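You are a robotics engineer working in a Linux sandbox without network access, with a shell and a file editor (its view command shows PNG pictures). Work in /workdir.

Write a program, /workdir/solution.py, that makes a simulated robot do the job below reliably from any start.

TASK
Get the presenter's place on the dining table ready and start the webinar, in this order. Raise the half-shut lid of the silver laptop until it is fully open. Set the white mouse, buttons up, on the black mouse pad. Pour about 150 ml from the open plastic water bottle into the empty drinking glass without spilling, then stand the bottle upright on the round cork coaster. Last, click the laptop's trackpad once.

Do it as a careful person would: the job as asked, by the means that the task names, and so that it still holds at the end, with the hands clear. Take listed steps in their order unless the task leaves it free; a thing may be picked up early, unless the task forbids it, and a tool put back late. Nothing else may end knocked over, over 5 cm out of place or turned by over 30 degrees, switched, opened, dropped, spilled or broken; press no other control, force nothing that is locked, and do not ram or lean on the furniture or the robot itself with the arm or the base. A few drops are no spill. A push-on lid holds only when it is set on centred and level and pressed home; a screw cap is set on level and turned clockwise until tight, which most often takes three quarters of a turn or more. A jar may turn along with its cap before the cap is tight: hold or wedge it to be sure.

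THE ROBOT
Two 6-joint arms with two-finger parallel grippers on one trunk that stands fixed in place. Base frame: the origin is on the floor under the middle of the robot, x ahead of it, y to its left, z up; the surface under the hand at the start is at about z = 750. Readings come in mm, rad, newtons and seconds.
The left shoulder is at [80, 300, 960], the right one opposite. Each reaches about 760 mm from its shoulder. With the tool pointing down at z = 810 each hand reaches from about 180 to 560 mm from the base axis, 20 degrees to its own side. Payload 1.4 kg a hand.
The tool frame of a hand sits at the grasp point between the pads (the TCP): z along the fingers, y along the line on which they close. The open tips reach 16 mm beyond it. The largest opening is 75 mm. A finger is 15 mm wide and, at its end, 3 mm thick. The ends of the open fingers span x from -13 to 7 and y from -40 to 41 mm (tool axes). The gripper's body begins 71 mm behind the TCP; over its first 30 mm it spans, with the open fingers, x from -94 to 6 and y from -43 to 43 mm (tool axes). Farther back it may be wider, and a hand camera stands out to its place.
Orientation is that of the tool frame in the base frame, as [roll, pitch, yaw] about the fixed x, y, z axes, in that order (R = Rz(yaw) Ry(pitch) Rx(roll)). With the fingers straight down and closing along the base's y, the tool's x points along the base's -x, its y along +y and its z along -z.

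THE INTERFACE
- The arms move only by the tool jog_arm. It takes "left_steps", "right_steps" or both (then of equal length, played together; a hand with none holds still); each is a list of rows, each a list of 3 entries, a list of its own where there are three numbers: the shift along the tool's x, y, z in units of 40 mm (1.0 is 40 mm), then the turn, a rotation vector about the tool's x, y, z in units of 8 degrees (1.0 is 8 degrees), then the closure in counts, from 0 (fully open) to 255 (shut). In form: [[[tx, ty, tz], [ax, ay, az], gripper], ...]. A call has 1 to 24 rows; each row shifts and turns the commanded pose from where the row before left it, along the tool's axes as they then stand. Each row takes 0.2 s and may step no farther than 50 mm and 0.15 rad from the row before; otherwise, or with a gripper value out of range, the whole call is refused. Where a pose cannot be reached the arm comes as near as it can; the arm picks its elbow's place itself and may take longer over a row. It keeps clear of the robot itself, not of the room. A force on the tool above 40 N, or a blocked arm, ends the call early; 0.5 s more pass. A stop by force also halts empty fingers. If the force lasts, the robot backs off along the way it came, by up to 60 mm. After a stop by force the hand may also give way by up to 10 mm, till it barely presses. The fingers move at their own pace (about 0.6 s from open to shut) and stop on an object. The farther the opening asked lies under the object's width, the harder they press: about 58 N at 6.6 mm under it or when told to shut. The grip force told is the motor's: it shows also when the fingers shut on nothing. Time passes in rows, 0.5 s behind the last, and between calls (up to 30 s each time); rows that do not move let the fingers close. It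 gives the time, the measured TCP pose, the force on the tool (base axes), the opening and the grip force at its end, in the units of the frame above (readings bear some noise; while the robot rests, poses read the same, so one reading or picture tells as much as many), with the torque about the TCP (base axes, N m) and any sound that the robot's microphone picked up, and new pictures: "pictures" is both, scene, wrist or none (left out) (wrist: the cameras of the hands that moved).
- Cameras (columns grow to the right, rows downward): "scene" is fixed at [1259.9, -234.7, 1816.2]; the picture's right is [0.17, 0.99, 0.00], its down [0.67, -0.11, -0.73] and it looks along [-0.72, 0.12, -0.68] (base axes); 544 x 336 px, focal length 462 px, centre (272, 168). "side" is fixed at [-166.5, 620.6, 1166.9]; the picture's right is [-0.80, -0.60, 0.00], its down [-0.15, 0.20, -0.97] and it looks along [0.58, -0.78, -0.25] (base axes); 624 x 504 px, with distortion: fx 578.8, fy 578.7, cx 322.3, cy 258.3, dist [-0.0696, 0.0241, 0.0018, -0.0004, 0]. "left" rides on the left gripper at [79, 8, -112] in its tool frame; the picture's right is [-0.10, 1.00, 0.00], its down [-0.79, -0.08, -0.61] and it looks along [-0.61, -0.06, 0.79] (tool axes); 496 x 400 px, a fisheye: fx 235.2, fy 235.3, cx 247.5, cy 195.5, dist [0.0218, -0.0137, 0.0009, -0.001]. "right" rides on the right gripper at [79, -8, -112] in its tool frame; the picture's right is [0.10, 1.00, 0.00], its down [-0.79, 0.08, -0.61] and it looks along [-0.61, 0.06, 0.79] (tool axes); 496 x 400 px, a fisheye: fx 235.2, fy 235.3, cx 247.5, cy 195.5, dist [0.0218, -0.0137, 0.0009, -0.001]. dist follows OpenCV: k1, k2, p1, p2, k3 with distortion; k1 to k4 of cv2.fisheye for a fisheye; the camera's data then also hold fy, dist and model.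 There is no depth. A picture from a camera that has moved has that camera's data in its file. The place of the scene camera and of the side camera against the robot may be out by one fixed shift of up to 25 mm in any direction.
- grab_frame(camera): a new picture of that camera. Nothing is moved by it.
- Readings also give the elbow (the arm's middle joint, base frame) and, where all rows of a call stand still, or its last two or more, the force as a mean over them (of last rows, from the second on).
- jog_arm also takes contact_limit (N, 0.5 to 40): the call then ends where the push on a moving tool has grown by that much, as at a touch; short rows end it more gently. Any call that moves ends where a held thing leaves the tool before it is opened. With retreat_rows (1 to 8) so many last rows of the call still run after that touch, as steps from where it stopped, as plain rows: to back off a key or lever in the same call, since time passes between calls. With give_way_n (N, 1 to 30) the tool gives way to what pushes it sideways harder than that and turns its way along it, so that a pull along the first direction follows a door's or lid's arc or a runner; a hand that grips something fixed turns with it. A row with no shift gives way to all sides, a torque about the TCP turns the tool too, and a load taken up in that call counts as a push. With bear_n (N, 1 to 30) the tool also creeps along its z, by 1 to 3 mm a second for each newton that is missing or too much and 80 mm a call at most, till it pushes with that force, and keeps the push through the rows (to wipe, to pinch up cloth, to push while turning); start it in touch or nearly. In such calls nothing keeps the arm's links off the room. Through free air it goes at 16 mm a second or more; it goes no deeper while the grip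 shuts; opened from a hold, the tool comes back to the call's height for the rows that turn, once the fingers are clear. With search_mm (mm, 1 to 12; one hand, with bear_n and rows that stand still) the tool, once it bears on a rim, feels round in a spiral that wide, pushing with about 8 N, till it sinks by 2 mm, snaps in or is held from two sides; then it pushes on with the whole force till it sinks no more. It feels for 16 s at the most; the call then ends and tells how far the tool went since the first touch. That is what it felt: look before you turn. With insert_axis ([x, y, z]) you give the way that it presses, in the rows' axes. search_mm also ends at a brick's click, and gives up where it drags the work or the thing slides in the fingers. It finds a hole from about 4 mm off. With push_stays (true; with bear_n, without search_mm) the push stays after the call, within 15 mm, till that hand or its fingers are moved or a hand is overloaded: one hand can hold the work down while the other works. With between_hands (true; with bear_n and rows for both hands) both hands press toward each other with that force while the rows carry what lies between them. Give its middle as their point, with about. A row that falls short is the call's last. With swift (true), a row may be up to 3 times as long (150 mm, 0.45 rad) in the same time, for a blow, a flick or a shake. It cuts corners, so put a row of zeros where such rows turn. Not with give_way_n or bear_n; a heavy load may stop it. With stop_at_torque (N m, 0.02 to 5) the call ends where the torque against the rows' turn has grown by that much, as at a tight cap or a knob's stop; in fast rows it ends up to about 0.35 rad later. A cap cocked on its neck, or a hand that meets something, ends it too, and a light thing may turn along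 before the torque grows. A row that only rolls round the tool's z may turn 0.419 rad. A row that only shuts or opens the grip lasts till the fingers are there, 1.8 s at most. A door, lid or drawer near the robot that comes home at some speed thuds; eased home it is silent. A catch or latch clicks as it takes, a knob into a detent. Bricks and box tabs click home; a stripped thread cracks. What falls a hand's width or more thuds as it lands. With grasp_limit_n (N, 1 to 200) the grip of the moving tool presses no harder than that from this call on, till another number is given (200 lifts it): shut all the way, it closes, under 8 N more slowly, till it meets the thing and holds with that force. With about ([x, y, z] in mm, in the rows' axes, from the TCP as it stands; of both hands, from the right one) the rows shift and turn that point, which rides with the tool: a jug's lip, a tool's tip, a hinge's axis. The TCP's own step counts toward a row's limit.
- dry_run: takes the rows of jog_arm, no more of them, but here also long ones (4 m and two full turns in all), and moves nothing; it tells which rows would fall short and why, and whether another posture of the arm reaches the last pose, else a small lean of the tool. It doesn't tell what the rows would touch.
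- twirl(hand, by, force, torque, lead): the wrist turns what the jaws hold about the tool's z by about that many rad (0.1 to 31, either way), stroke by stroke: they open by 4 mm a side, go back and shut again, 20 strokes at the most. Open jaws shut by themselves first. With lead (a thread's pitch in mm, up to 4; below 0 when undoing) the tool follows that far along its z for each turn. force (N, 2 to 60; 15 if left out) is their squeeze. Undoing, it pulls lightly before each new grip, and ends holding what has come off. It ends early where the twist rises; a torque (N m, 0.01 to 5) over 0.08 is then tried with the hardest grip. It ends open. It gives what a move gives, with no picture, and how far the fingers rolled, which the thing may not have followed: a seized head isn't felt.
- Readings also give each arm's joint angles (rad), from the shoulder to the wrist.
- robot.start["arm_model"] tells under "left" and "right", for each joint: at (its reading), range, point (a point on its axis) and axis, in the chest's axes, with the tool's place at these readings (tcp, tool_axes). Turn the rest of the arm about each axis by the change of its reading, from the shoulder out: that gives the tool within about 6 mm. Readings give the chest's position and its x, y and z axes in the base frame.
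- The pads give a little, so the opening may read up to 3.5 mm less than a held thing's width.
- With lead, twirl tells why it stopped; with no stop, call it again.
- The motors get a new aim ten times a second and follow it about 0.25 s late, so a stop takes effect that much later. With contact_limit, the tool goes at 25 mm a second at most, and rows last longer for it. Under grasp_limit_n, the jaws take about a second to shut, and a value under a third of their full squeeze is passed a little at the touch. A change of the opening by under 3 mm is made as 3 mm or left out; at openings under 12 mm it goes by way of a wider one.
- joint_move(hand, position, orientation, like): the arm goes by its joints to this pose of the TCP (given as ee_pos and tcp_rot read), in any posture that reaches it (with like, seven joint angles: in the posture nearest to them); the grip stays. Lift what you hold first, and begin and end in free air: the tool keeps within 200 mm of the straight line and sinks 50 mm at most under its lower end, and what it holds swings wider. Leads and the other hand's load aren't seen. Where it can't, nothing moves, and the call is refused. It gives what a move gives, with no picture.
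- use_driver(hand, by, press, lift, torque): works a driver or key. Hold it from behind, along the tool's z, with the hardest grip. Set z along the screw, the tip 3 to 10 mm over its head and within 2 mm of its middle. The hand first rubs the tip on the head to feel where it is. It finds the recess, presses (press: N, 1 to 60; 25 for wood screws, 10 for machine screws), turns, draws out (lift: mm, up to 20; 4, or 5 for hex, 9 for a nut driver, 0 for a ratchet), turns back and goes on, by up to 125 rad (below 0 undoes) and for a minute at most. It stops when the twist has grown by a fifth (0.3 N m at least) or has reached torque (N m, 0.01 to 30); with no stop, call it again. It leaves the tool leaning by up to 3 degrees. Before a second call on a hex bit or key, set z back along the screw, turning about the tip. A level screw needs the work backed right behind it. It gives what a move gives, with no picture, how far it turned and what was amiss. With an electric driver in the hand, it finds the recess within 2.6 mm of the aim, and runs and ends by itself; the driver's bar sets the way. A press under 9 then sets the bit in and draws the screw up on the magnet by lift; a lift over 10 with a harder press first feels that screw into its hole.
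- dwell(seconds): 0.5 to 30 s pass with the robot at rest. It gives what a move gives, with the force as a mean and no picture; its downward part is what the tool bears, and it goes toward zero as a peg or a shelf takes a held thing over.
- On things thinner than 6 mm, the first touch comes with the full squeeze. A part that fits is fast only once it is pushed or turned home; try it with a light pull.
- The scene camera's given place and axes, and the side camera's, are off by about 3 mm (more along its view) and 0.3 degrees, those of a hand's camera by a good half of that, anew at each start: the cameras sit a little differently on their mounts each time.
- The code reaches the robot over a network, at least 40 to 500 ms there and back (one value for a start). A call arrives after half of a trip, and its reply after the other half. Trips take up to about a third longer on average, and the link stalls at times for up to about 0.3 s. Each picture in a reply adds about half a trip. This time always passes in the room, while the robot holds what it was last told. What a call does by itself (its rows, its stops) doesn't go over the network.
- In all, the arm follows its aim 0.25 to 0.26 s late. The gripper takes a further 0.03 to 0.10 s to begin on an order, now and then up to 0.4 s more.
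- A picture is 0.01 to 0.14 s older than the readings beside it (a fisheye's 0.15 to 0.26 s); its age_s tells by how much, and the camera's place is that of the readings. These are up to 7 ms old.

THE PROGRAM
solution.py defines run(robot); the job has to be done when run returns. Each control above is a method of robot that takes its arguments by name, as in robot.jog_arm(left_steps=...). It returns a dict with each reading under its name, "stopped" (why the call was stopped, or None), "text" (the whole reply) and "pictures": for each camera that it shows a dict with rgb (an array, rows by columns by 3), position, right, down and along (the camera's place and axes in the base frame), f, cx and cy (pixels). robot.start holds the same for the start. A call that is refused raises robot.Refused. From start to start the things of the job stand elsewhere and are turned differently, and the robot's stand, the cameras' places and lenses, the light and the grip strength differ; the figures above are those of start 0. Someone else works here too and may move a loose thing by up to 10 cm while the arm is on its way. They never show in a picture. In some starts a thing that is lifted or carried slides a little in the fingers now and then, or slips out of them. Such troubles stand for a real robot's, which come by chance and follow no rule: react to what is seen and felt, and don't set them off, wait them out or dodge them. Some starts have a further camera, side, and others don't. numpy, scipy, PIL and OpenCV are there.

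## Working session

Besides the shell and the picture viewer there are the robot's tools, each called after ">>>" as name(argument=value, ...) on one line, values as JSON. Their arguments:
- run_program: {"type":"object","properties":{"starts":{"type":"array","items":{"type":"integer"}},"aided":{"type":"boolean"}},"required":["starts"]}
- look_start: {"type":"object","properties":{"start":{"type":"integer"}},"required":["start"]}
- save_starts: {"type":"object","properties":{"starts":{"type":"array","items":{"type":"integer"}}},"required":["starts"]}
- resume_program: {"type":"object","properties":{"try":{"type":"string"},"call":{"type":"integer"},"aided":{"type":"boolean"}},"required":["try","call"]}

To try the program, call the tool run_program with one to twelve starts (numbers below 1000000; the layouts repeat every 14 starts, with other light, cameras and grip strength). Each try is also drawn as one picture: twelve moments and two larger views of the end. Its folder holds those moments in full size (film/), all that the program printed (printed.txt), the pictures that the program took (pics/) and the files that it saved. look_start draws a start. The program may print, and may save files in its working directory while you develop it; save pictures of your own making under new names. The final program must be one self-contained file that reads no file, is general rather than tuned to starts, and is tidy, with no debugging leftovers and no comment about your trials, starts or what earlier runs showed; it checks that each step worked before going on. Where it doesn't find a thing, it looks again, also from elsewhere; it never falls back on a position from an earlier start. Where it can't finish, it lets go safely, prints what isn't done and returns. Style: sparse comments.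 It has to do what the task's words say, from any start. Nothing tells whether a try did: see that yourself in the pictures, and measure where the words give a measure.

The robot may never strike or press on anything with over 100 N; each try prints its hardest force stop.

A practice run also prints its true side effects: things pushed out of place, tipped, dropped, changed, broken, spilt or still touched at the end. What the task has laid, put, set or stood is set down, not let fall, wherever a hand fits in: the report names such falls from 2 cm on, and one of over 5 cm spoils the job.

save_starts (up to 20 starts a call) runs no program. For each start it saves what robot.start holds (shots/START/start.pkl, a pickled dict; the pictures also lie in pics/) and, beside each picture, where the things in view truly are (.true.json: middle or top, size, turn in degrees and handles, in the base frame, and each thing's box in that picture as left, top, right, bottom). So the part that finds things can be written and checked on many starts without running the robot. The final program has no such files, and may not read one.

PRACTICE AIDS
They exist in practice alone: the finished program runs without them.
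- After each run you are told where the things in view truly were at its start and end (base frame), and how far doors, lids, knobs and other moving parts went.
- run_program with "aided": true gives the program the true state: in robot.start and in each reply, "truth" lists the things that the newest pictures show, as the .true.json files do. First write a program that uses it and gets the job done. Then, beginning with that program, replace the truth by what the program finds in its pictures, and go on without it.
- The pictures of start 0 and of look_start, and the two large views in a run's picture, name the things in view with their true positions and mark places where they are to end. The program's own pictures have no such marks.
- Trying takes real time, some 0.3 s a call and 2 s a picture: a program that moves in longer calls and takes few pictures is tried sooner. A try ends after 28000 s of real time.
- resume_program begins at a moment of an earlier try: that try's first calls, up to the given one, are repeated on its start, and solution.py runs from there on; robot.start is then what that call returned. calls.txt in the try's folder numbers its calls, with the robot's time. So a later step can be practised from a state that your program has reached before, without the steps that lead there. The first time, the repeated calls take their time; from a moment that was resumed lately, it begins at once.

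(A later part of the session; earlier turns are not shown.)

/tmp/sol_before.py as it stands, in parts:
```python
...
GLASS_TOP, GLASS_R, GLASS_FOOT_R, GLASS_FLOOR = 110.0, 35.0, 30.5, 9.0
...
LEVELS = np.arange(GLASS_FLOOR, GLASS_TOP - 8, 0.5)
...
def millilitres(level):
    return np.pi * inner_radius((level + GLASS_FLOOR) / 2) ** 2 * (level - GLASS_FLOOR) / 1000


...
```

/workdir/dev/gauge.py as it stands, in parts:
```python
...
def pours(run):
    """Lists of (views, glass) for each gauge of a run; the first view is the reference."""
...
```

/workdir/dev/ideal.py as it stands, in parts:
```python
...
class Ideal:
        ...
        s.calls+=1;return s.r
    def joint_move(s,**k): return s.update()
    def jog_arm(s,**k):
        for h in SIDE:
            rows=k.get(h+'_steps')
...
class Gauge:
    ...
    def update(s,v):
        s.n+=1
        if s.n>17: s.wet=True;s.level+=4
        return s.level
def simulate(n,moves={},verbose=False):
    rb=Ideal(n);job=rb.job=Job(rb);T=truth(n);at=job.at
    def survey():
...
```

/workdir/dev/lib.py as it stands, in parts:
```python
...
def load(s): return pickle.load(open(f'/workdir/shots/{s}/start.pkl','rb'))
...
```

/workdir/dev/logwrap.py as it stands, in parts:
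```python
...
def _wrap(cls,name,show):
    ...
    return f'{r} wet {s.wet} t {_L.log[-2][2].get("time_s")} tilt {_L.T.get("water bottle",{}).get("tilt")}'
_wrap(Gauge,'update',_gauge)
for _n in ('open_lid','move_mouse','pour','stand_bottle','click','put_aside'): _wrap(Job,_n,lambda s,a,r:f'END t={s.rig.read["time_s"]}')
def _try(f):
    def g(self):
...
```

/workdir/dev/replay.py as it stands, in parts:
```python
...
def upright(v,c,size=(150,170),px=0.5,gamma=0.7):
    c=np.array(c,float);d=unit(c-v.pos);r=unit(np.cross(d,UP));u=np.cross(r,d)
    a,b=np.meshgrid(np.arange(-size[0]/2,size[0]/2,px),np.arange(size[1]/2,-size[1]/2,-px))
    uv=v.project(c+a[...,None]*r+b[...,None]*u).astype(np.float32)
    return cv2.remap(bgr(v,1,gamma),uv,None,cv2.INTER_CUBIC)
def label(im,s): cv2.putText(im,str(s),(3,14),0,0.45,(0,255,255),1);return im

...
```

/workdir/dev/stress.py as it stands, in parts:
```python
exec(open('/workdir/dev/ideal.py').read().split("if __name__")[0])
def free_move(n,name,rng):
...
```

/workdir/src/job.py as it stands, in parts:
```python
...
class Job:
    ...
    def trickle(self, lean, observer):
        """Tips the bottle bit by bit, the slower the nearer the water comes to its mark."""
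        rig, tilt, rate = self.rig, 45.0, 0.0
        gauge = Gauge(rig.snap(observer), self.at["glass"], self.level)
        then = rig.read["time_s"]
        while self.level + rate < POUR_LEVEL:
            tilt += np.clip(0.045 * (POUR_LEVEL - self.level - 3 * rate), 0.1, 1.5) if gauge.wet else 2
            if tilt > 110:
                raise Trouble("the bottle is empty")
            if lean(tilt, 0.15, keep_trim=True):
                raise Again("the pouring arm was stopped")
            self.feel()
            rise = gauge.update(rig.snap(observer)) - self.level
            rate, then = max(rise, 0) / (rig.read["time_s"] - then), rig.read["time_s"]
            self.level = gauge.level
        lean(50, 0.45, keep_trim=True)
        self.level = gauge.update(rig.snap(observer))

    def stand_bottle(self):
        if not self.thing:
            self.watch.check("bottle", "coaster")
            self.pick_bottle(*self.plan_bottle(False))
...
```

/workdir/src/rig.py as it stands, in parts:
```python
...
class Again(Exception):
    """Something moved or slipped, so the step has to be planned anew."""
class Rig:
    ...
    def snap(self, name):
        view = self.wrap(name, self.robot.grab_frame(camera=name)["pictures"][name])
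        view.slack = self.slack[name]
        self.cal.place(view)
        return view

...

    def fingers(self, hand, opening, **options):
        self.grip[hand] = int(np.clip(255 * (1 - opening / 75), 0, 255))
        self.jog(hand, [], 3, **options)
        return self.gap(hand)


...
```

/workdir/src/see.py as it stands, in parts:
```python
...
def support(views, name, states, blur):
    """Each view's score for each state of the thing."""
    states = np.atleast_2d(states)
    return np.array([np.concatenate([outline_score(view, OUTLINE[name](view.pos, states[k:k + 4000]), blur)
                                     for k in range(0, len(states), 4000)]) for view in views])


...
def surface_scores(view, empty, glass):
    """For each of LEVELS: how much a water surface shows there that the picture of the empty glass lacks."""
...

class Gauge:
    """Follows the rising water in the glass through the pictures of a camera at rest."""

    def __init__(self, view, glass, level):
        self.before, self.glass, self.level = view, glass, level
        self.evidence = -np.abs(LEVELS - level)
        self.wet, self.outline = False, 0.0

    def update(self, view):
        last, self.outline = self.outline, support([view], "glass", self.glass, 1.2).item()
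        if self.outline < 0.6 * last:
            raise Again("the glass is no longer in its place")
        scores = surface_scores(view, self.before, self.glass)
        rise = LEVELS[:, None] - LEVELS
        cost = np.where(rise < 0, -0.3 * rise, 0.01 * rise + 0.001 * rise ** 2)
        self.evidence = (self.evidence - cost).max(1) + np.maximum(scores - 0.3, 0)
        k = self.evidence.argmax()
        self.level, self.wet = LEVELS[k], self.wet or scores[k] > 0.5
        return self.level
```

```bash
cd /workdir && export OMP_NUM_THREADS=1 OPENBLAS_NUM_THREADS=1 && cat dev/gauge.py; grep update runs/026_start106/trace.txt | tail -6;  grep -v update runs/026_start106/trace.txt | cut -c1-150 | tail -22; ls runs/026_start106 runs/026_start106/film
```

```text
exec(open('/workdir/dev/replay.py').read())
def pours(run):
    """Lists of (views, glass) for each gauge of a run; the first view is the reference."""
    f=f'/workdir/cache/pour_{run}.pkl'
    if not os.path.exists(f):
        log=pickle.load(open(f'/workdir/runs/{run}/log.pkl','rb'));N=[n for n in pickle.load(open(f'/workdir/runs/{run}/notes.pkl','rb')) if n[0]=='gauge'];out=[];last=None
        def pic(c,pos,R):
            name,p=next(iter(log[c][2]['pictures'].items()));t=[r['time_s'] for _,_,r in log[:c+1] if 'time_s' in r][-1]
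            return dict(pic={k:v for k,v in p.items()},name=name,pos=pos,R=R,call=c,t=t,tilt=tr(log[c][2]).get('water bottle',{}).get('tilt'))
        for n in N:
            if last is None or not np.array_equal(n[5],last[5]) or n[1]-last[1]>8:
                c=n[1]-1
                while log[c][0]!='grab_frame': c-=1
                out.append(([pic(c,n[5],n[6])],n[4]))
            out[-1][0].append(pic(n[1],n[2],n[3]));last=n
        pickle.dump(out,open(f,'wb'))
    out=[]
    for D,glass in pickle.load(open(f,'rb')):
        V=[]
        for d in D:
            v=View(d['pic'],d['name'],np.zeros(6));v.pos,v.R,v.call,v.t,v.tilt=d['pos'],d['R'],d['call'],d['t'],d['tilt'];V.append(v)
        out.append((V,glass))
    return out
def strip(V,glass,levels,pick,px=0.7):
    ims=[]
    for k in pick:
        v=V[k];im=upright(v,glass+[0,0,68],(96,165),px)
        c=glass+[0,0,68];d=unit(c-v.pos);r=unit(np.cross(d,UP));u=np.cross(r,d)
        if k:
            P=circ(glass,inner_radius(levels[k-1]),750+levels[k-1],20)-v.pos;P=P*(np.linalg.norm(c-v.pos)/(P@d))[:,None]
            for x,y in zip((P@r+48)/px,(82.5-P@u)/px): cv2.circle(im,(int(x),int(y)),1,(0,0,255),-1)
        ims.append(label(im,f'{v.call} {levels[k-1] if k else ""}'))
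    return ims
if __name__=='__main__':
    ims=[]
    for run in sys.argv[1:]:
        for V,glass in pours(run):
            g=Gauge(V[0],glass,GLASS_FLOOR);L=[];W=[]
            for v in V[1:]: L.append(g.update(v));W.append(g.wet)
            k=W.index(True) if True in W else 0
            print(run,L[k:],[round(surface_scores(v,V[0],glass)[np.searchsorted(LEVELS,l)],1) for v,l in zip(V[k+1:],L[k:])],'dry max',round(max(surface_scores(v,V[0],glass).max() for v in V[1:max(k,2)]),2))
            ims+=strip(V,glass,L,[0]+list(np.linspace(k,len(V)-1,9).round().astype(int)))
    cv2.imwrite('view/a.png',mont(ims,10,1))
186 update 9.0 wet False t 233.7 tilt None [0s]
188 update 9.0 wet False t 235.3 tilt None [0s]
190 update 9.0 wet False t 236.8 tilt None [0s]
192 update 9.0 wet False t 238.3 tilt None [0s]
194 update 66.5 wet True t 239.9 tilt None [0s]
196 update 66.0 wet True t 242.0 tilt None [0s]
148 check () lap [556.  44.]; gla [ 401. -123.]; coa [ 381. -265.]; pad [324. 201.]; mou [318. 182.] [1s]
149 carry err [ 1.7 -0.8 -3.4] [1s]
155 check () lap [556.  44.]; gla [ 401. -123.]; coa [ 381. -265.]; pad [324. 201.]; mou [318. 182.] [1s]
160 check ('glass',) lap [556.  44.]; gla [ 401. -123.]; coa [ 381. -265.]; pad [324. 201.]; mou [318. 182.] [1s]
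165 check ('glass',) lap [556.  44.]; gla [ 401. -122.]; coa [ 381. -265.]; pad [324. 201.]; mou [318. 182.] [1s]
165 sight_grip 19.3 [102.   13.5] tilt 45.5 load 0.48 [0s]
198 pour END t=248.6 [11s]
205 check ('coaster',) lap [556.  44.]; gla [ 401. -122.]; coa [ 381. -266.]; pad [324. 201.]; mou [318. 182.] [1s]
206 sight_grip 19.1 [101.6  13.7] tilt 0.9 load 0.57 [0s]
207 carry err [1.1 0.5 1.7] [0s]
211 check () lap [556.  44.]; gla [ 401. -122.]; coa [ 381. -266.]; pad [324. 201.]; mou [318. 182.] [1s]
211 sight_grip 18.7 [102.   12.7] tilt 0.7 load 0.57 [1s]
217 set_down [ 381.  -266.1  756. ] [0s]
221 check ('bottle',) lap [556.  44.]; gla [ 401. -122.]; coa [ 381. -266.]; pad [324. 201.]; mou [318. 182.]; bot [ 386. -264.] [1s]
221 stand_bottle END t=274.3 [4s]
228 check ('laptop',) lap [556.  44.]; gla [ 401. -122.]; coa [ 381. -266.]; pad [324. 201.]; mou [318. 182.]; bot [ 386. -264.] [1s]
228 choose rank_presses['left', [649.42, 205.21, 766.0]] [1s]
234 check ('laptop',) lap [557.  44.]; gla [ 401. -122.]; coa [ 381. -266.]; pad [324. 201.]; mou [318. 182.]; bot [ 386. -264.] [1s]
240 check ('laptop',) lap [557.  44.]; gla [ 401. -122.]; coa [ 381. -266.]; pad [324. 201.]; mou [318. 182.]; bot [ 386. -264.] [1s]
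242 reach ('left', 'laptop') err [ 0.1 -0.7 -0.2] [2s]
243 HEARD click
245 click END t=310.6 [4s]
runs/026_start106:
calls.txt
film
film.png
log.pkl
notes.pkl
pics
printed.txt
solution.py
trace.txt

runs/026_start106/film:
00_0s.png
01_27s.png
02_67s.png
03_84s.png
04_96s.png
05_125s.png
06_151s.png
07_195s.png
08_210s.png
09_258s.png
10_299s.png
11_318s.png
```

```bash
cd /workdir && export OMP_NUM_THREADS=1 OPENBLAS_NUM_THREADS=1 && cat > /tmp/t3.py <<'E'
exec(open('/workdir/dev/gauge.py').read().split("if __name__")[0])
V,glass=pours('026_start106')[0];ims=[]
for v in [V[0]]+V[-4:]: ims.append(label(upright(v,glass+[0,0,75],(110,190),0.4),v.call))
log=pickle.load(open('runs/026_start106/log.pkl','rb'))
for n in range(186,206): print(n,log[n][0],log[n][2].get('time_s'),log[n][2].get('heard'),list(log[n][2].get('pictures',{})))
cv2.imwrite('view/a.png',np.hstack(ims))
E
python3 /tmp/t3.py
```

```text
186 grab_frame None None ['left']
187 jog_arm 235.3 None []
188 grab_frame None None ['left']
189 jog_arm 236.8 None []
190 grab_frame None None ['left']
191 jog_arm 238.3 None []
192 grab_frame None None ['left']
193 jog_arm 239.9 None []
194 grab_frame None None ['left']
195 jog_arm 242.0 None []
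196 grab_frame None None ['left']
197 jog_arm 243.3 None []
198 jog_arm 248.6 None []
199 jog_arm 249.9 None []
200 jog_arm 254.1 None []
201 jog_arm 258.2 None []
202 grab_frame None None ['scene']
203 grab_frame None None ['right']
204 grab_frame None None ['left']
205 grab_frame None None ['side']
```

View /workdir/view/a.png

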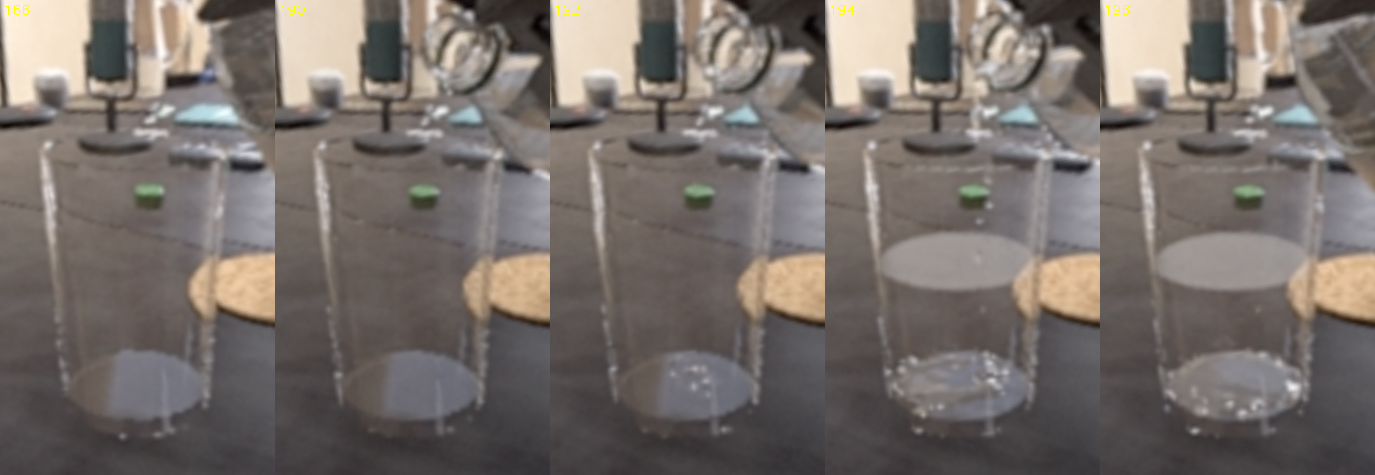

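```bash
cd /workdir && export OMP_NUM_THREADS=1 OPENBLAS_NUM_THREADS=1 && python3 - <<'E'
p='/workdir/src/see.py';s=open(p).read()
i=s.index("class Gauge:")
s=s[:i]+'''class Gauge:
    """Follows the rising water in the glass through the pictures of a camera at rest.

    Splashes can look like a surface, so one counts only if the water can have got there, and if it lasts."""

    def __init__(self, view, glass, level):
        self.before, self.glass = view, glass
        self.first = self.level = level
        self.evidence, self.ceiling = -np.abs(LEVELS - level), level + 20
        self.wet, self.outline, self.strength = False, 0.0, 0.0

    def update(self, view):
        last, self.outline = self.outline, support([view], "glass", self.glass, 1.2).item()
        if self.outline < 0.6 * last:
            raise Again("the glass is no longer in its place")
        scores = surface_scores(view, self.before, self.glass)
        rise = LEVELS[:, None] - LEVELS
        cost = np.where(rise < 0, -0.3 * rise, 0.01 * rise + 0.001 * rise ** 2)
        self.evidence = (self.evidence - cost).max(1) + np.maximum(scores - 0.3, 0) * (LEVELS < self.ceiling)
        k = self.evidence.argmax()
        self.level, self.strength = LEVELS[k], scores[k]
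        self.wet = self.wet or scores[k] > 0.5 or scores.max() > 0.8
        self.ceiling += 12 * self.wet
        return self.level

    def at_rest(self, view):
        scores = surface_scores(view, self.before, self.glass)
        near = scores * (np.abs(LEVELS - self.level) < 8)
        if near.max() > max(0.35 * self.strength, 0.4 * scores.max()):
            return LEVELS[near.argmax()]
        return LEVELS[scores.argmax()] if scores.max() > 0.5 else self.first
'''
open(p,'w').write(s)
p='/workdir/src/job.py';s=open(p).read()
s=s.replace('''        self.level = gauge.update(rig.snap(observer))

''','''        self.level = gauge.update(rig.snap(observer))
        rig.wait(6)
        self.level = gauge.at_rest(rig.snap(observer))

''')
open(p,'w').write(s)
p='/workdir/src/rig.py';s=open(p).read()
s=s.replace('''    def fingers(self, hand, opening, **options):''','''    def wait(self, seconds):
        self.read = self.robot.dwell(seconds=seconds)

    def fingers(self, hand, opening, **options):''')
open(p,'w').write(s)
p='/workdir/dev/ideal.py';s=open(p).read()
s=s.replace("    def joint_move(s,**k): return s.update()\n","    def joint_move(s,**k): return s.update()\n    def dwell(s,**k): return s.update()\n").replace("        return s.level\ndef simulate","        return s.level\n    def at_rest(s,v): return s.level\ndef simulate")
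open(p,'w').write(s)
p='/workdir/dev/logwrap.py';s=open(p).read()
s=s.replace("_wrap(Gauge,'update',_gauge)\n","_wrap(Gauge,'update',_gauge)\n_wrap(Gauge,'at_rest',_gauge)\n")
open(p,'w').write(s)
E
cat > dev/g3.py <<'E'
exec(open('/workdir/dev/gauge.py').read().split("if __name__")[0])
for run in sorted(os.path.basename(p) for p in glob.glob('runs/'+sys.argv[1])):
    if not os.path.exists(f'runs/{run}/notes.pkl'): continue
    for V,glass in pours(run):
        g=Gauge(V[0],glass,GLASS_FLOOR);out=[];dry=0
        try:
          for v in V[1:-1]:
            c=g.ceiling;l=g.update(v);s=surface_scores(v,V[0],glass)
            if g.wet: out.append((l,c-LEVELS[s.argmax()]))
            else: dry=max(dry,s.max())
        except Again: pass
        s=surface_scores(V[-1],V[0],glass);r=g.at_rest(V[-1])
        print(run[:3],run[9:],f'dry {dry:.2f}',[round(o[0]) for o in out],'slack',min([o[1] for o in out]+[99]),f'str {g.strength:.2f} rest {r} ({millilitres(r):.0f} ml) {s[np.searchsorted(LEVELS,r)]:.2f} other {s[np.abs(LEVELS-r)>8].max():.2f}')
E
python3 dev/g3.py '02[056]_*'
```

```text
020 43 dry 0.21 [14, 21, 30, 38, 42, 46, 49, 52, 53, 56, 58] slack 15.0 str 2.24 rest 60.0 (145 ml) 2.43 other 0.61
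020 44 dry 0.31 [14, 22, 30, 36, 41, 44, 48, 52, 54, 56, 57, 59, 60] slack 15.5 str 2.33 rest 61.0 (148 ml) 1.97 other 0.34
020 46 dry 0.00 [16, 26, 34, 42, 48, 52, 54, 56] slack 12.5 str 0.92 rest 59.0 (142 ml) 1.24 other 0.35
020 48 dry 0.18 [14, 24, 34, 40, 44, 46, 49, 52, 56] slack 14.5 str 2.61 rest 59.5 (144 ml) 2.77 other 1.10
020 49 dry 0.12 [14, 20, 28, 34, 40, 45, 50, 53, 55, 56, 57, 57, 58, 60] slack 15.5 str 2.58 rest 60.5 (147 ml) 2.38 other 0.09
020 51 dry 0.15 [10, 16, 28, 36, 42, 45, 50, 53, 55, 56, 58, 59, 59, 59, 58, 58, 58] slack 18.5 str 1.37 rest 60.0 (145 ml) 1.57 other 0.71
020 54 dry 0.03 [12, 16, 25, 34, 40, 46, 48, 50, 52, 54, 56, 58] slack 17.5 str 1.58 rest 59.5 (144 ml) 1.65 other 0.34
020 55 dry 0.17 [11, 18, 28, 36, 40, 44, 48, 52, 53, 56, 58] slack 18.0 str 1.75 rest 60.0 (145 ml) 1.87 other 1.03
025 43 dry 0.00 [16, 27, 35, 38, 42, 46, 50, 53, 55, 57, 59] slack 13.5 str 2.49 rest 60.0 (145 ml) 2.50 other 0.65
025 44 dry 0.00 [12, 23, 32, 37, 40, 44, 48, 52, 54, 54, 55, 57, 58] slack 17.0 str 2.00 rest 59.5 (144 ml) 1.92 other 0.43
025 46 dry 0.09 [14, 24, 32, 40, 45, 49, 52, 55, 57, 58, 58] slack 15.5 str 2.05 rest 55.5 (132 ml) 0.85 other 0.65
025 56 dry 0.00 [10, 15, 22, 29, 37, 42, 46, 48, 52, 54, 56, 58, 59, 59, 60, 60] slack 19.0 str 0.65 rest 62.5 (153 ml) 0.81 other -0.04
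025 59 dry 0.12 [12, 16, 22, 29, 38, 45, 47, 49, 51, 54, 56, 58, 60, 60] slack 16.5 str 2.13 rest 61.0 (148 ml) 1.93 other 0.27
025 61 dry 0.15 [14, 16, 20, 28, 32, 38, 42, 45, 48, 51, 54, 55, 56, 57, 58, 58, 58, 59] slack 15.5 str 1.59 rest 60.0 (145 ml) 1.55 other 0.33
025 64 dry 0.00 [18, 26, 32, 38, 44, 46, 50, 52, 54, 56, 57, 58, 59] slack 11.5 str 2.74 rest 60.5 (147 ml) 2.62 other 0.76
025 66 dry 0.00 [13, 22, 30, 36, 41, 46, 49, 52, 55, 58, 59, 58, 59] slack 16.0 str 2.23 rest 61.5 (150 ml) 0.50 other 0.02
026 101 dry 0.16 [14, 22, 32, 38, 44, 47, 48, 50, 53, 56, 58, 59, 59, 60, 60, 60, 62] slack 14.5 str 2.26 rest 61.5 (150 ml) 1.31 other 0.72
026 102 dry 0.06 [12, 20, 27, 34, 40, 44, 46, 49, 52, 54, 56, 58, 58, 60, 61] slack 16.5 str 2.39 rest 62.0 (151 ml) 0.75 other 0.47
026 103 dry 0.34 [16, 26, 36, 42, 45, 47, 48, 50, 53, 56, 58, 59, 60, 61] slack 12.5 str 2.29 rest 61.0 (148 ml) 2.42 other 0.56
026 105 dry 0.13 [16, 26, 35, 40, 44, 47, 50, 52, 54, 56, 58, 59, 60] slack 13.0 str 1.97 rest 60.5 (147 ml) 2.31 other 0.53
026 106 dry 0.08 [9] slack -37.5 str -0.24 rest 66.0 (164 ml) 1.89 other 0.50
026 107 dry 0.12 [18, 28, 38, 42, 45, 48, 50, 53, 55, 58, 59, 60, 60, 60, 60, 62] slack 10.5 str 2.24 rest 62.5 (153 ml) 2.49 other 0.26
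026 108 dry 0.08 [12, 20, 30, 38, 42, 47, 51, 54, 55, 55, 56, 56, 58, 60, 61] slack 17.0 str 2.26 rest 61.0 (148 ml) 2.34 other 0.33
026 109 dry 0.15 [16, 28, 35, 40, 43, 46, 50, 52, 54, 56, 58, 58, 60, 60, 62] slack 13.5 str 2.53 rest 60.5 (147 ml) 1.47 other 0.48
```

```bash
cd /workdir && export OMP_NUM_THREADS=1 OPENBLAS_NUM_THREADS=1 && cat > /tmp/t3.py <<'E'
exec(open('/workdir/dev/gauge.py').read().split("if __name__")[0])
rows=[]
for run in ['025_start46','025_start66','026_start102','026_start101']:
    V,glass=pours(run)[0]
    rows+=[label(upright(v,glass+[0,0,70],(100,170),0.45),f'{run[9:]} {v.call}') for v in [V[0]]+V[-2:]]
cv2.imwrite('view/a.png',np.vstack([np.hstack(rows[:6]),np.hstack(rows[6:])]))
E
python3 /tmp/t3.py
```

```text
(no output)
```

View /workdir/view/a.png

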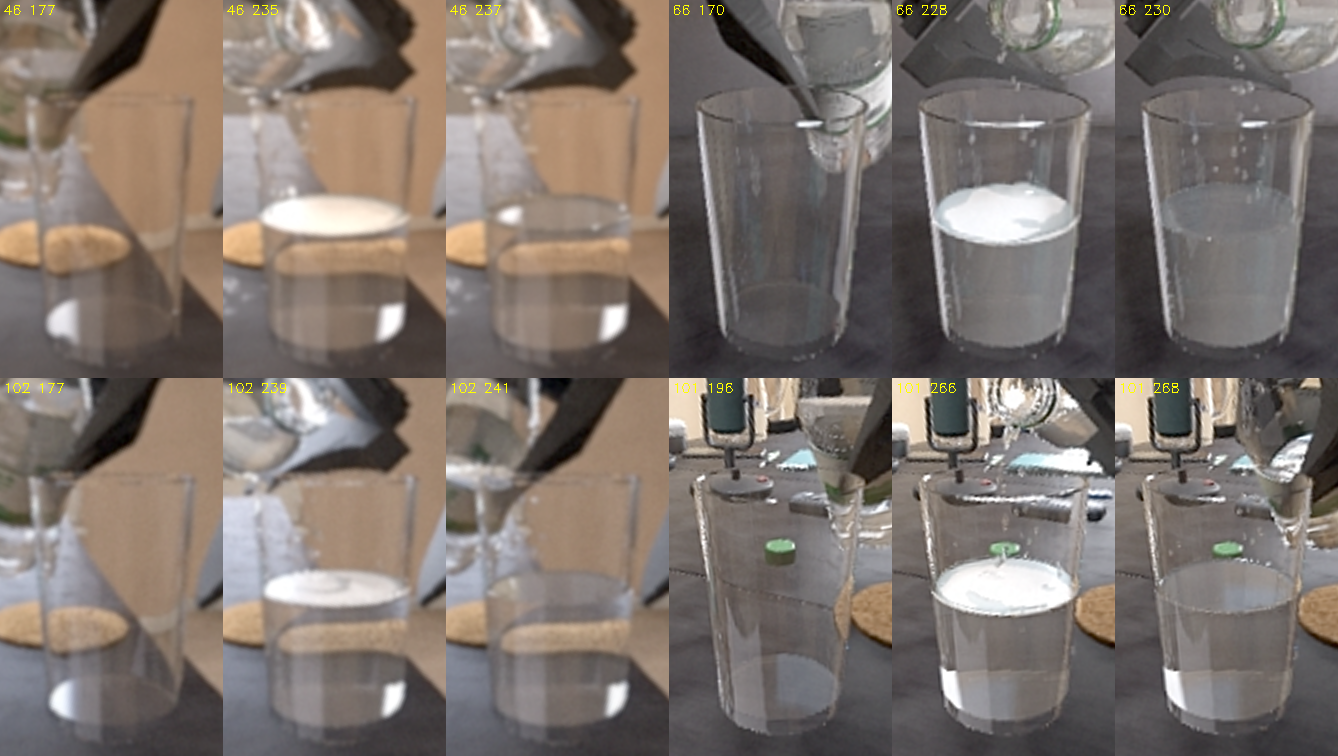

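```bash
cd /workdir && export OMP_NUM_THREADS=1 OPENBLAS_NUM_THREADS=1 && cp bak/026/rig.py bak/026/job.py src/ && python3 - <<'E'
p='/workdir/src/see.py';s=open(p).read()
s=s[:s.index("\n    def at_rest")]
s=s.replace("Splashes can look like a surface, so one counts only if the water can have got there, and if it lasts.","Splashes can look like a surface, so none counts above the height that the water can have reached.")
s=s.replace('''        self.before, self.glass = view, glass
        self.first = self.level = level
''','''        self.before, self.glass, self.level = view, glass, level
''').replace("self.wet, self.outline, self.strength = False, 0.0, 0.0","self.wet, self.outline = False, 0.0")
s=s.replace('''        self.level, self.strength = LEVELS[k], scores[k]
        self.wet = self.wet or scores[k] > 0.5 or scores.max() > 0.8
''','''        self.level, self.wet = LEVELS[k], self.wet or scores[k] > 0.5 or scores.max() > 0.8
''')
open(p,'w').write(s)
p='/workdir/dev/logwrap.py';s=open(p).read()
s=s.replace("_wrap(Gauge,'at_rest',_gauge)\n","")
open(p,'w').write(s)
E
tail -24 src/see.py; dev/build.sh; (python3 dev/b3.py 025_start43 025_start44 025_start46 025_start56 > /tmp/b1 2>&1 & python3 dev/b3.py 025_start59 025_start61 025_start64 025_start66 > /tmp/b2 2>&1; wait; cat /tmp/b1 /tmp/b2)
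```

```text
class Gauge:
    """Follows the rising water in the glass through the pictures of a camera at rest.

    Splashes can look like a surface, so none counts above the height that the water can have reached."""

    def __init__(self, view, glass, level):
        self.before, self.glass, self.level = view, glass, level
        self.evidence, self.ceiling = -np.abs(LEVELS - level), level + 20
        self.wet, self.outline = False, 0.0

    def update(self, view):
        last, self.outline = self.outline, support([view], "glass", self.glass, 1.2).item()
        if self.outline < 0.6 * last:
            raise Again("the glass is no longer in its place")
        scores = surface_scores(view, self.before, self.glass)
        rise = LEVELS[:, None] - LEVELS
        cost = np.where(rise < 0, -0.3 * rise, 0.01 * rise + 0.001 * rise ** 2)
        self.evidence = (self.evidence - cost).max(1) + np.maximum(scores - 0.3, 0) * (LEVELS < self.ceiling)
        k = self.evidence.argmax()
        self.level, self.wet = LEVELS[k], self.wet or scores[k] > 0.5 or scores.max() > 0.8
        self.ceiling += 12 * self.wet
        return self.level
1824 solution.py
   43 127 glass missed 0.06 0.19 1.2 [-39.  21.]
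   44 141 glass missed 0.0 0.01 1.1 [-11.  96.]
   56 138 glass missed 0.12 0.35 1.4 [-65. -66.]
   56 144 glass missed 0.19 0.56 1.3 [-42. -85.]
[('quiet', 107), (('bottle', 'found'), 17), (('coaster', 'found'), 37), (('glass', 'found'), 89), (('glass', 'lost'), 5), (('glass', 'missed'), 4), (('mouse', 'found'), 34), (('mouse', 'missed'), 1)]
   64 129 glass missed 0.31 0.97 1.3 [-87.  26.]
   64 139 glass missed 0.18 0.54 1.3 [23. 79.]
   64 146 glass missed 0.16 0.57 1.1 [14. 63.]
   64 278 glass missed 0.29 0.69 1.7 [ 14. -66.]
   64 286 glass missed 0.07 0.3 1.0 [-11.  69.]
[('quiet', 126), (('bottle', 'found'), 30), (('bottle', 'lost'), 2), (('coaster', 'found'), 32), (('coaster', 'missed'), 2), (('glass', 'found'), 103), (('glass', 'lost'), 6), (('glass', 'missed'), 5), (('mouse', 'found'), 34), (('mouse', 'missed'), 1)]
```

>>> run_program(starts=[100,104,106])

```text
start 100: the program ran to its end; ended at 374 s after 307 calls; force stops 0; side effects: none; picture: runs/027_start100/film.png
truly, at the start (base frame, mm): laptop lid middle [546.0, 161.0, 847.0], turned to 44.8 degrees (shut 0.0, open 105.0); computer mouse middle [240.0, 8.0, 764.0], turned 126.0 degrees; mouse pad middle [274.0, 252.0, 762.0], turned 0.0 degrees; water bottle middle [451.0, -99.0, 856.0], turned 70.0 degrees; drinking glass middle [242.0, -152.0, 805.0], turned -115.0 degrees; cork coaster middle [348.0, -339.0, 753.0], turned 43.0 degrees; trackpad middle [601.0, 259.0, 765.0], slid to -0.0 (shut 0.0, open 1.0); lid middle [500.0, -350.0, 756.0], turned 0.0 degrees; right arrow key middle [456.0, 265.0, 764.0], slid to -0.0 (shut 0.0, open 2.0); enter key middle [443.0, 228.0, 764.0], slid to -0.0 (shut 0.0, open 2.0); right shift key middle [457.0, 242.0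, 764.0], slid to -0.0 (shut 0.0, open 2.0); down arrow key middle [473.0, 255.0, 764.0], slid to -0.0 (shut 0.0, open 2.0); quote key middle [466.0, 215.0, 764.0], slid to -0.0 (shut 0.0, open 2.0); up arrow key middle [489.0, 246.0, 764.0], slid to -0.0 (shut 0.0, open 2.0); slash key middle [484.0, 227.0, 764.0], slid to -0.0 (shut 0.0, open 2.0); left arrow key middle [506.0, 237.0, 764.0], slid to -0.0 (shut 0.0, open 2.0)
truly, at the end (base frame, mm): laptop lid middle [488.0, 59.0, 869.0], turned to 108.1 degrees (shut 0.0, open 105.0); computer mouse middle [272.0, 236.0, 768.0], turned 106.0 degrees; mouse pad middle [274.0, 252.0, 762.0], turned 0.0 degrees; water bottle middle [346.0, -338.0, 862.0], turned 10.0 degrees; drinking glass middle [242.0, -152.0, 805.0], turned -115.0 degrees; cork coaster middle [348.0, -339.0, 753.0], turned 43.0 degrees; trackpad middle [601.0, 257.0, 766.0], slid to -0.0 (shut 0.0, open 1.0); right mouse button middle [243.0, 244.0, 771.0], slid to -0.0 (shut 0.0, open 1.0); left mouse button middle [251.0, 214.0, 771.0], slid to -0.0 (shut 0.0, open 1.0); backslash key middle [427.0, 213.0, 765.0], slid to -0.0 (shut 0.0, open 2.0); right arrow key middle [456.0, 263.0, 765.0], slid to -0.0 (shut 0.0, open 2.0); delete key middle [422.0, 194.0, 765.0], slid to -0.0 (shut 0.0, open 2.0); enter key middle [443.0, 227.0, 765.0], slid to -0.0 (shut 0.0, open 2.0); right shift key middle [457.0, 241.0, 765.0], slid to -0.0 (shut 0.0, open 2.0); right bracket key middle [444.0, 204.0, 765.0], slid to -0.0 (shut 0.0, open 2.0); down arrow key middle [473.0, 254.0, 765.0], slid to -0.0 (shut 0.0, open 2.0)
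truly, parts that move: laptop lid turns from 0 (shut) to 105 (open) degrees: 44.8 at the start, 44.8 to 108.1 on the way, 108.1 at the end; trackpad slides from 0 (shut) to 1 (open) mm: -0 at the start, -0 to 1 on the way, -0 at the end; right arrow key slides from 0 (shut) to 2 (open) mm: -0 at the start, -0 to -0 on the way, -0 at the end; enter key slides from 0 (shut) to 2 (open) mm: -0 at the start, -0 to -0 on the way, -0 at the end; right shift key slides from 0 (shut) to 2 (open) mm: -0 at the start, -0 to -0 on the way, -0 at the end; down arrow key slides from 0 (shut) to 2 (open) mm: -0 at the start, -0 to -0 on the way, -0 at the end; quote key slides from 0 (shut) to 2 (open) mm: -0 at the start, -0 to -0 on the way, -0 at the end; up arrow key slides from 0 (shut) to 2 (open) mm: -0 at the start, -0 to -0 on the way, -0 at the end
All done, with about 148 ml in the glass.

start 104: the program ran to its end; ended at 552 s after 399 calls; force stops 0; side effects: none; picture: runs/027_start104/film.png
truly, at the start (base frame, mm): laptop lid middle [596.0, 61.0, 847.0], turned to 44.8 degrees (shut 0.0, open 105.0); computer mouse middle [275.0, -92.0, 764.0], turned 54.0 degrees; mouse pad middle [324.0, 152.0, 762.0], turned 0.0 degrees; water bottle middle [556.0, -306.0, 856.0], turned 162.0 degrees; drinking glass middle [425.0, -151.0, 805.0], turned -88.0 degrees; cork coaster middle [310.0, -366.0, 753.0], turned -179.0 degrees; trackpad middle [651.0, 159.0, 765.0], slid to -0.0 (shut 0.0, open 1.0); right arrow key middle [506.0, 165.0, 764.0], slid to -0.0 (shut 0.0, open 2.0); down arrow key middle [523.0, 155.0, 764.0], slid to -0.0 (shut 0.0, open 2.0); right shift key middle [507.0, 142.0, 764.0], slid to -0.0 (shut 0.0, open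 2.0); enter key middle [493.0, 128.0, 764.0], slid to -0.0 (shut 0.0, open 2.0); backslash key middle [478.0, 115.0, 764.0], slid to -0.0 (shut 0.0, open 2.0); up arrow key middle [539.0, 146.0, 764.0], slid to -0.0 (shut 0.0, open 2.0); lid middle [550.0, -450.0, 756.0], turned 0.0 degrees; right bracket key middle [495.0, 105.0, 764.0], slid to -0.0 (shut 0.0, open 2.0); delete key middle [473.0, 95.0, 764.0], slid to -0.0 (shut 0.0, open 2.0)
truly, at the end (base frame, mm): laptop lid middle [536.0, -44.0, 868.0], turned to 109.7 degrees (shut 0.0, open 105.0); computer mouse middle [317.0, 132.0, 768.0], turned 106.0 degrees; mouse pad middle [324.0, 152.0, 762.0], turned 0.0 degrees; water bottle middle [440.0, -267.0, 856.0], turned -153.0 degrees; drinking glass middle [425.0, -151.0, 805.0], turned -88.0 degrees; cork coaster middle [310.0, -366.0, 753.0], turned -179.0 degrees; trackpad middle [651.0, 157.0, 766.0], slid to -0.0 (shut 0.0, open 1.0); right mouse button middle [288.0, 140.0, 771.0], slid to -0.0 (shut 0.0, open 1.0); mouse wheel middle [292.0, 125.0, 772.0], turned to 0.0 degrees (shut 0.0, open 360.0); left mouse button middle [296.0, 110.0, 771.0], slid to -0.0 (shut 0.0, open 1.0); right arrow key middle [506.0, 163.0, 765.0], slid to -0.0 (shut 0.0, open 2.0); backslash key middle [477.0, 113.0, 765.0], slid to -0.0 (shut 0.0, open 2.0); enter key middle [493.0, 126.0, 765.0], slid to -0.0 (shut 0.0, open 2.0); right shift key middle [507.0, 141.0, 765.0], slid to -0.0 (shut 0.0, open 2.0); delete key middle [472.0, 94.0, 765.0], slid to -0.0 (shut 0.0, open 2.0); down arrow key middle [522.0, 154.0, 765.0], slid to -0.0 (shut 0.0, open 2.0)
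truly, parts that move: laptop lid turns from 0 (shut) to 105 (open) degrees: 44.8 at the start, 44.8 to 109.7 on the way, 109.7 at the end; trackpad slides from 0 (shut) to 1 (open) mm: -0 at the start, -0 to -0 on the way, -0 at the end; right arrow key slides from 0 (shut) to 2 (open) mm: -0 at the start, -0 to -0 on the way, -0 at the end; down arrow key slides from 0 (shut) to 2 (open) mm: -0 at the start, -0 to -0 on the way, -0 at the end; right shift key slides from 0 (shut) to 2 (open) mm: -0 at the start, -0 to -0 on the way, -0 at the end; enter key slides from 0 (shut) to 2 (open) mm: -0 at the start, -0 to -0 on the way, -0 at the end; backslash key slides from 0 (shut) to 2 (open) mm: -0 at the start, -0 to -0 on the way, -0 at the end; up arrow key slides from 0 (shut) to 2 (open) mm: -0 at the start, -0 to -0 on the way, -0 at the end
Trying anew to stand the bottle on the coaster: the coaster is out of sight
Trying anew to stand the bottle on the coaster: the coaster is out of sight
Trying anew to stand the bottle on the coaster: the coaster is out of sight
Trying anew to stand the bottle on the coaster: the coaster is out of sight
Trying anew to stand the bottle on the coaster: the coaster is out of sight
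Trying anew to stand the bottle on the coaster: the coaster is out of sight
Trying anew to stand the bottle on the coaster: the coaster is out of sight
Trying anew to stand the bottle on the coaster: the coaster is out of sight
Trying anew to stand the bottle on the coaster: the coaster is out of sight
Trying anew to stand the bottle on the coaster: the coaster is out of sight
Stopped: too many attempts to stand the bottle on the coaster
Not done: stand the bottle on the coaster; click the trackpad

start 106: the program ran to its end; ended at 415 s after 323 calls; force stops 0; side effects: none; picture: runs/027_start106/film.png
truly, at the start (base frame, mm): laptop lid middle [596.0, 111.0, 847.0], turned to 44.8 degrees (shut 0.0, open 105.0); computer mouse middle [268.0, 0.0, 764.0], turned 167.0 degrees; mouse pad middle [324.0, 202.0, 762.0], turned 0.0 degrees; water bottle middle [574.0, -183.0, 856.0], turned -166.0 degrees; drinking glass middle [406.0, -123.0, 805.0], turned 131.0 degrees; cork coaster middle [384.0, -264.0, 753.0], turned 116.0 degrees; trackpad middle [651.0, 209.0, 765.0], slid to -0.0 (shut 0.0, open 1.0); right arrow key middle [506.0, 215.0, 764.0], slid to -0.0 (shut 0.0, open 2.0); right shift key middle [507.0, 192.0, 764.0], slid to -0.0 (shut 0.0, open 2.0); backslash key middle [478.0, 165.0, 764.0], slid to -0.0 (shut 0.0, open 2.0); down arrow key middle [523.0, 205.0, 764.0], slid to -0.0 (shut 0.0, open 2.0); delete key middle [473.0, 145.0, 764.0], slid to -0.0 (shut 0.0, open 2.0); right bracket key middle [495.0, 155.0, 764.0], slid to -0.0 (shut 0.0, open 2.0); up arrow key middle [539.0, 196.0, 764.0], slid to -0.0 (shut 0.0, open 2.0); lid middle [550.0, -400.0, 756.0], turned 0.0 degrees; left arrow key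 middle [556.0, 187.0, 764.0], slid to -0.0 (shut 0.0, open 2.0)
truly, at the end (base frame, mm): laptop lid middle [539.0, 11.0, 869.0], turned to 106.7 degrees (shut 0.0, open 105.0); computer mouse middle [322.0, 183.0, 768.0], turned -74.0 degrees; mouse pad middle [324.0, 202.0, 762.0], turned 0.0 degrees; water bottle middle [391.0, -260.0, 862.0], turned -145.0 degrees; drinking glass middle [406.0, -123.0, 805.0], turned 131.0 degrees; cork coaster middle [384.0, -264.0, 753.0], turned 116.0 degrees; trackpad middle [652.0, 207.0, 766.0], slid to -0.0 (shut 0.0, open 1.0); left mouse button middle [342.0, 205.0, 771.0], slid to -0.0 (shut 0.0, open 1.0); right mouse button middle [351.0, 175.0, 771.0], slid to -0.0 (shut 0.0, open 1.0); right arrow key middle [506.0, 214.0, 765.0], slid to -0.0 (shut 0.0, open 2.0); enter key middle [493.0, 177.0, 765.0], slid to -0.0 (shut 0.0, open 2.0); right shift key middle [507.0, 191.0, 765.0], slid to -0.0 (shut 0.0, open 2.0); down arrow key middle [523.0, 204.0, 765.0], slid to -0.0 (shut 0.0, open 2.0); up arrow key middle [539.0, 195.0, 765.0], slid to -0.0 (shut 0.0, open 2.0); lid middle [550.0, -400.0, 756.0], turned 0.0 degrees; slash key middle [534.0, 176.0, 765.0], slid to -0.0 (shut 0.0, open 2.0)
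truly, parts that move: laptop lid turns from 0 (shut) to 105 (open) degrees: 44.8 at the start, 44.8 to 106.7 on the way, 106.7 at the end; trackpad slides from 0 (shut) to 1 (open) mm: -0 at the start, -0 to 1 on the way, -0 at the end; right arrow key slides from 0 (shut) to 2 (open) mm: -0 at the start, -0 to -0 on the way, -0 at the end; right shift key slides from 0 (shut) to 2 (open) mm: -0 at the start, -0 to -0 on the way, -0 at the end; backslash key slides from 0 (shut) to 2 (open) mm: -0 at the start, -0 to -0 on the way, -0 at the end; down arrow key slides from 0 (shut) to 2 (open) mm: -0 at the start, -0 to -0 on the way, -0 at the end; delete key slides from 0 (shut) to 2 (open) mm: -0 at the start, -0 to -0 on the way, -0 at the end; right bracket key slides from 0 (shut) to 2 (open) mm: -0 at the start, -0 to -0 on the way, -0 at the end
Trying anew to pour the water: the bottle has slipped
All done, with about 147 ml in the glass.
```

```bash
cd /workdir && export OMP_NUM_THREADS=1 OPENBLAS_NUM_THREADS=1 && grep -v update runs/027_start104/trace.txt | cut -c1-170 | sed -n 28,48p; echo; grep -v update runs/027_start106/trace.txt | cut -c1-170 | sed -n 22,62p; grep update runs/027_start106/trace.txt | awk '{printf "%s:%s ",$1,$3}'; python3 dev/mkchecks.py 027_start104 027_start106
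```

```text
150 reach ('right', 'bottle') err [-0.1 -0.2 -0.4] [4s]
153 take ('right', 'bottle') gap 60.8 weigh 0.39 z 866 None [0s]
154 sight_grip 19.9 [103.4  13.9] tilt 2.0 load 0.39 [0s]
154 plan_pour [ 90. -45.] cost 7.4 eye [-99.5 208.4 154.9] [1s]
159 check () lap [556.  -8.]; gla [ 423. -153.]; coa [ 310. -367.]; pad [324. 150.]; mou [317. 130.] [1s]
160 carry err [ 3.2 -0.1 -1.5] [1s]
166 check ('glass',) lap [556.  -8.]; gla [ 425. -153.]; coa [ 310. -367.]; pad [324. 150.]; mou [317. 130.] [1s]
171 check ('glass',) lap [556.  -8.]; gla [ 424. -155.]; coa [ 310. -367.]; pad [324. 150.]; mou [317. 130.] [1s]
171 sight_grip 18.0 [104.6  13.4] tilt 45.3 load 0.39 [0s]
242 pour END t=303.4 [13s]
249 check !! Again the coaster is out of sight ('coaster',) lap [556.  -8.]; gla [ 424. -155.]; coa [ 310. -367.]; pad [324. 150.]; mou [317. 130.]
249 stand_bottle !! Again the coaster is out of sight 
260 seek ('coaster',) lap [556.  -8.]; gla [ 424. -155.]; coa [ 311. -367.]; pad [324. 150.]; mou [317. 130.] [1s]
264 check !! Again the coaster is out of sight ('coaster',) lap [556.  -8.]; gla [ 424. -155.]; coa [ 311. -367.]; pad [324. 150.]; mou [317. 130.]
264 stand_bottle !! Again the coaster is out of sight 
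275 seek ('coaster',) lap [556.  -8.]; gla [ 424. -155.]; coa [ 311. -367.]; pad [324. 150.]; mou [317. 130.] [1s]
279 check !! Again the coaster is out of sight ('coaster',) lap [556.  -8.]; gla [ 424. -155.]; coa [ 311. -367.]; pad [324. 150.]; mou [317. 130.]
279 stand_bottle !! Again the coaster is out of sight 
290 seek ('coaster',) lap [556.  -8.]; gla [ 424. -155.]; coa [ 310. -367.]; pad [324. 150.]; mou [317. 130.] [1s]
294 check !! Again the coaster is out of sight ('coaster',) lap [556.  -8.]; gla [ 424. -155.]; coa [ 310. -367.]; pad [324. 150.]; mou [317. 130.]
294 stand_bottle !! Again the coaster is out of sight 

116 plan_bottle ['right', [0.31, 105.0, 14.0], 0.22, 0] [2s]
122 check () lap [556.  44.]; bot [ 570. -184.]; gla [ 401. -123.]; coa [ 381. -265.]; pad [324. 202.]; mou [320. 183.] [1s]
127 check ('bottle',) lap [556.  44.]; bot [ 570. -185.]; gla [ 401. -123.]; coa [ 381. -265.]; pad [324. 202.]; mou [320. 183.] [1s]
132 check ('bottle',) lap [556.  44.]; bot [ 571. -185.]; gla [ 401. -123.]; coa [ 381. -265.]; pad [324. 202.]; mou [320. 183.] [1s]
138 reach ('right', 'bottle') err [-1.   0.3 -0.2] [3s]
141 STOP stopped in row 8 (right hand): the held thing left the tool; the commanded pose is now the measured 
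141 take !! Again the bottle has slipped 
141 pour !! Again the bottle has slipped 
155 seek ('bottle',) lap [556.  44.]; gla [ 401. -123.]; coa [ 381. -265.]; pad [324. 202.]; mou [320. 183.]; bot [ 551. -188.] [1s]
159 check ('glass', 'bottle') lap [556.  44.]; gla [ 402. -123.]; coa [ 381. -265.]; pad [324. 202.]; mou [320. 183.]; bot [ 551. -188.] [1s]
159 plan_bottle ['right', [0.31, 105.0, 14.0], 0.4, 0] [2s]
165 check () lap [556.  44.]; gla [ 402. -123.]; coa [ 381. -265.]; pad [324. 202.]; mou [320. 183.]; bot [ 551. -188.] [1s]
170 check ('bottle',) lap [556.  44.]; gla [ 402. -123.]; coa [ 381. -265.]; pad [324. 202.]; mou [320. 183.]; bot [ 551. -189.] [1s]
176 check ('bottle',) lap [556.  44.]; gla [ 402. -123.]; coa [ 381. -265.]; pad [324. 202.]; mou [320. 183.]; bot [ 551. -188.] [1s]
179 reach ('right', 'bottle') err [0.3 0.4 1. ] [3s]
183 take ('right', 'bottle') gap 61.7 weigh 0.50 z 865 None [0s]
184 sight_grip 20.8 [104.3  14.9] tilt 3.6 load 0.50 [0s]
184 plan_pour [105. -45.] cost 12.3 eye [-80.3 176.  131.7] [1s]
185 carry err [-0.6  0.1 -4.7] [0s]
190 check () lap [556.  44.]; gla [ 402. -123.]; coa [ 381. -265.]; pad [324. 202.]; mou [320. 183.] [1s]
195 check () lap [556.  44.]; gla [ 402. -123.]; coa [ 381. -265.]; pad [324. 202.]; mou [320. 183.] [1s]
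200 check ('glass',) lap [556.  44.]; gla [ 402. -123.]; coa [ 381. -265.]; pad [324. 202.]; mou [320. 183.] [1s]
205 check ('glass',) lap [556.  44.]; gla [ 402. -125.]; coa [ 381. -265.]; pad [324. 202.]; mou [320. 183.] [1s]
205 sight_grip 21.7 [108.9  17.9] tilt 43.4 load 0.50 [0s]
266 pour END t=338.9 [13s]
273 check ('coaster',) lap [556.  44.]; gla [ 402. -125.]; coa [ 384. -263.]; pad [324. 202.]; mou [320. 183.] [1s]
274 sight_grip 20.4 [114.1  21.6] tilt 1.9 load 0.41 [0s]
275 carry err [-0.2  1.7  1.7] [0s]
279 check () lap [556.  44.]; gla [ 402. -125.]; coa [ 384. -263.]; pad [324. 202.]; mou [320. 183.] [1s]
279 sight_grip 19.1 [114.   20.2] tilt 0.7 load 0.41 [1s]
287 set_down [ 383.7 -263.4  756. ] [0s]
291 check ('bottle',) lap [556.  44.]; gla [ 402. -125.]; coa [ 384. -263.]; pad [324. 202.]; mou [320. 183.]; bot [ 388. -261.] [1s]
291 stand_bottle END t=365.7 [4s]
298 check ('laptop',) lap [556.  44.]; gla [ 402. -125.]; coa [ 384. -263.]; pad [324. 202.]; mou [320. 183.]; bot [ 388. -261.] [1s]
298 choose rank_presses['left', [649.4, 205.38, 766.0]] [1s]
304 check ('laptop',) lap [557.  45.]; gla [ 402. -125.]; coa [ 384. -263.]; pad [324. 202.]; mou [320. 183.]; bot [ 388. -261.] [1s]
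310 check ('laptop',) lap [556.  44.]; gla [ 402. -125.]; coa [ 384. -263.]; pad [324. 202.]; mou [320. 183.]; bot [ 388. -261.] [1s]
317 reach ('left', 'laptop') err [ 0.3 -0.1  1.1] [3s]
318 HEARD click
320 click END t=407.6 [4s]
208:9.0 210:9.0 212:9.0 214:9.0 216:9.0 218:9.0 220:9.0 222:9.0 224:9.0 226:9.0 228:9.0 230:9.0 232:9.0 234:12.0 236:15.5 238:20.0 240:24.5 242:29.0 244:36.0 246:40.5 248:44.0 250:47.5 252:50.0 254:52.0 256:53.5 258:56.0 260:58.5 262:60.5 264:60.5 Trying anew to stand the bottle on the coaster: the coaster is out of sight
Trying anew to stand the bottle on the coaster: the coaster is out of sight
Trying anew to stand the bottle on the coaster: the coaster is out of sight
Trying anew to stand the bottle on the coaster: the coaster is out of sight
Trying anew to stand the bottle on the coaster: the coaster is out of sight
Trying anew to stand the bottle on the coaster: the coaster is out of sight
Trying anew to stand the bottle on the coaster: the coaster is out of sight
Trying anew to stand the bottle on the coaster: the coaster is out of sight
Trying anew to stand the bottle on the coaster: the coaster is out of sight
Trying anew to stand the bottle on the coaster: the coaster is out of sight
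027_start104 ended Trouble('too many attempts to stand the bottle on the coaster')
027_start104 29 19 385 400
Trying anew to pour the water: the bottle has slipped
027_start106 28 2 321 324
```

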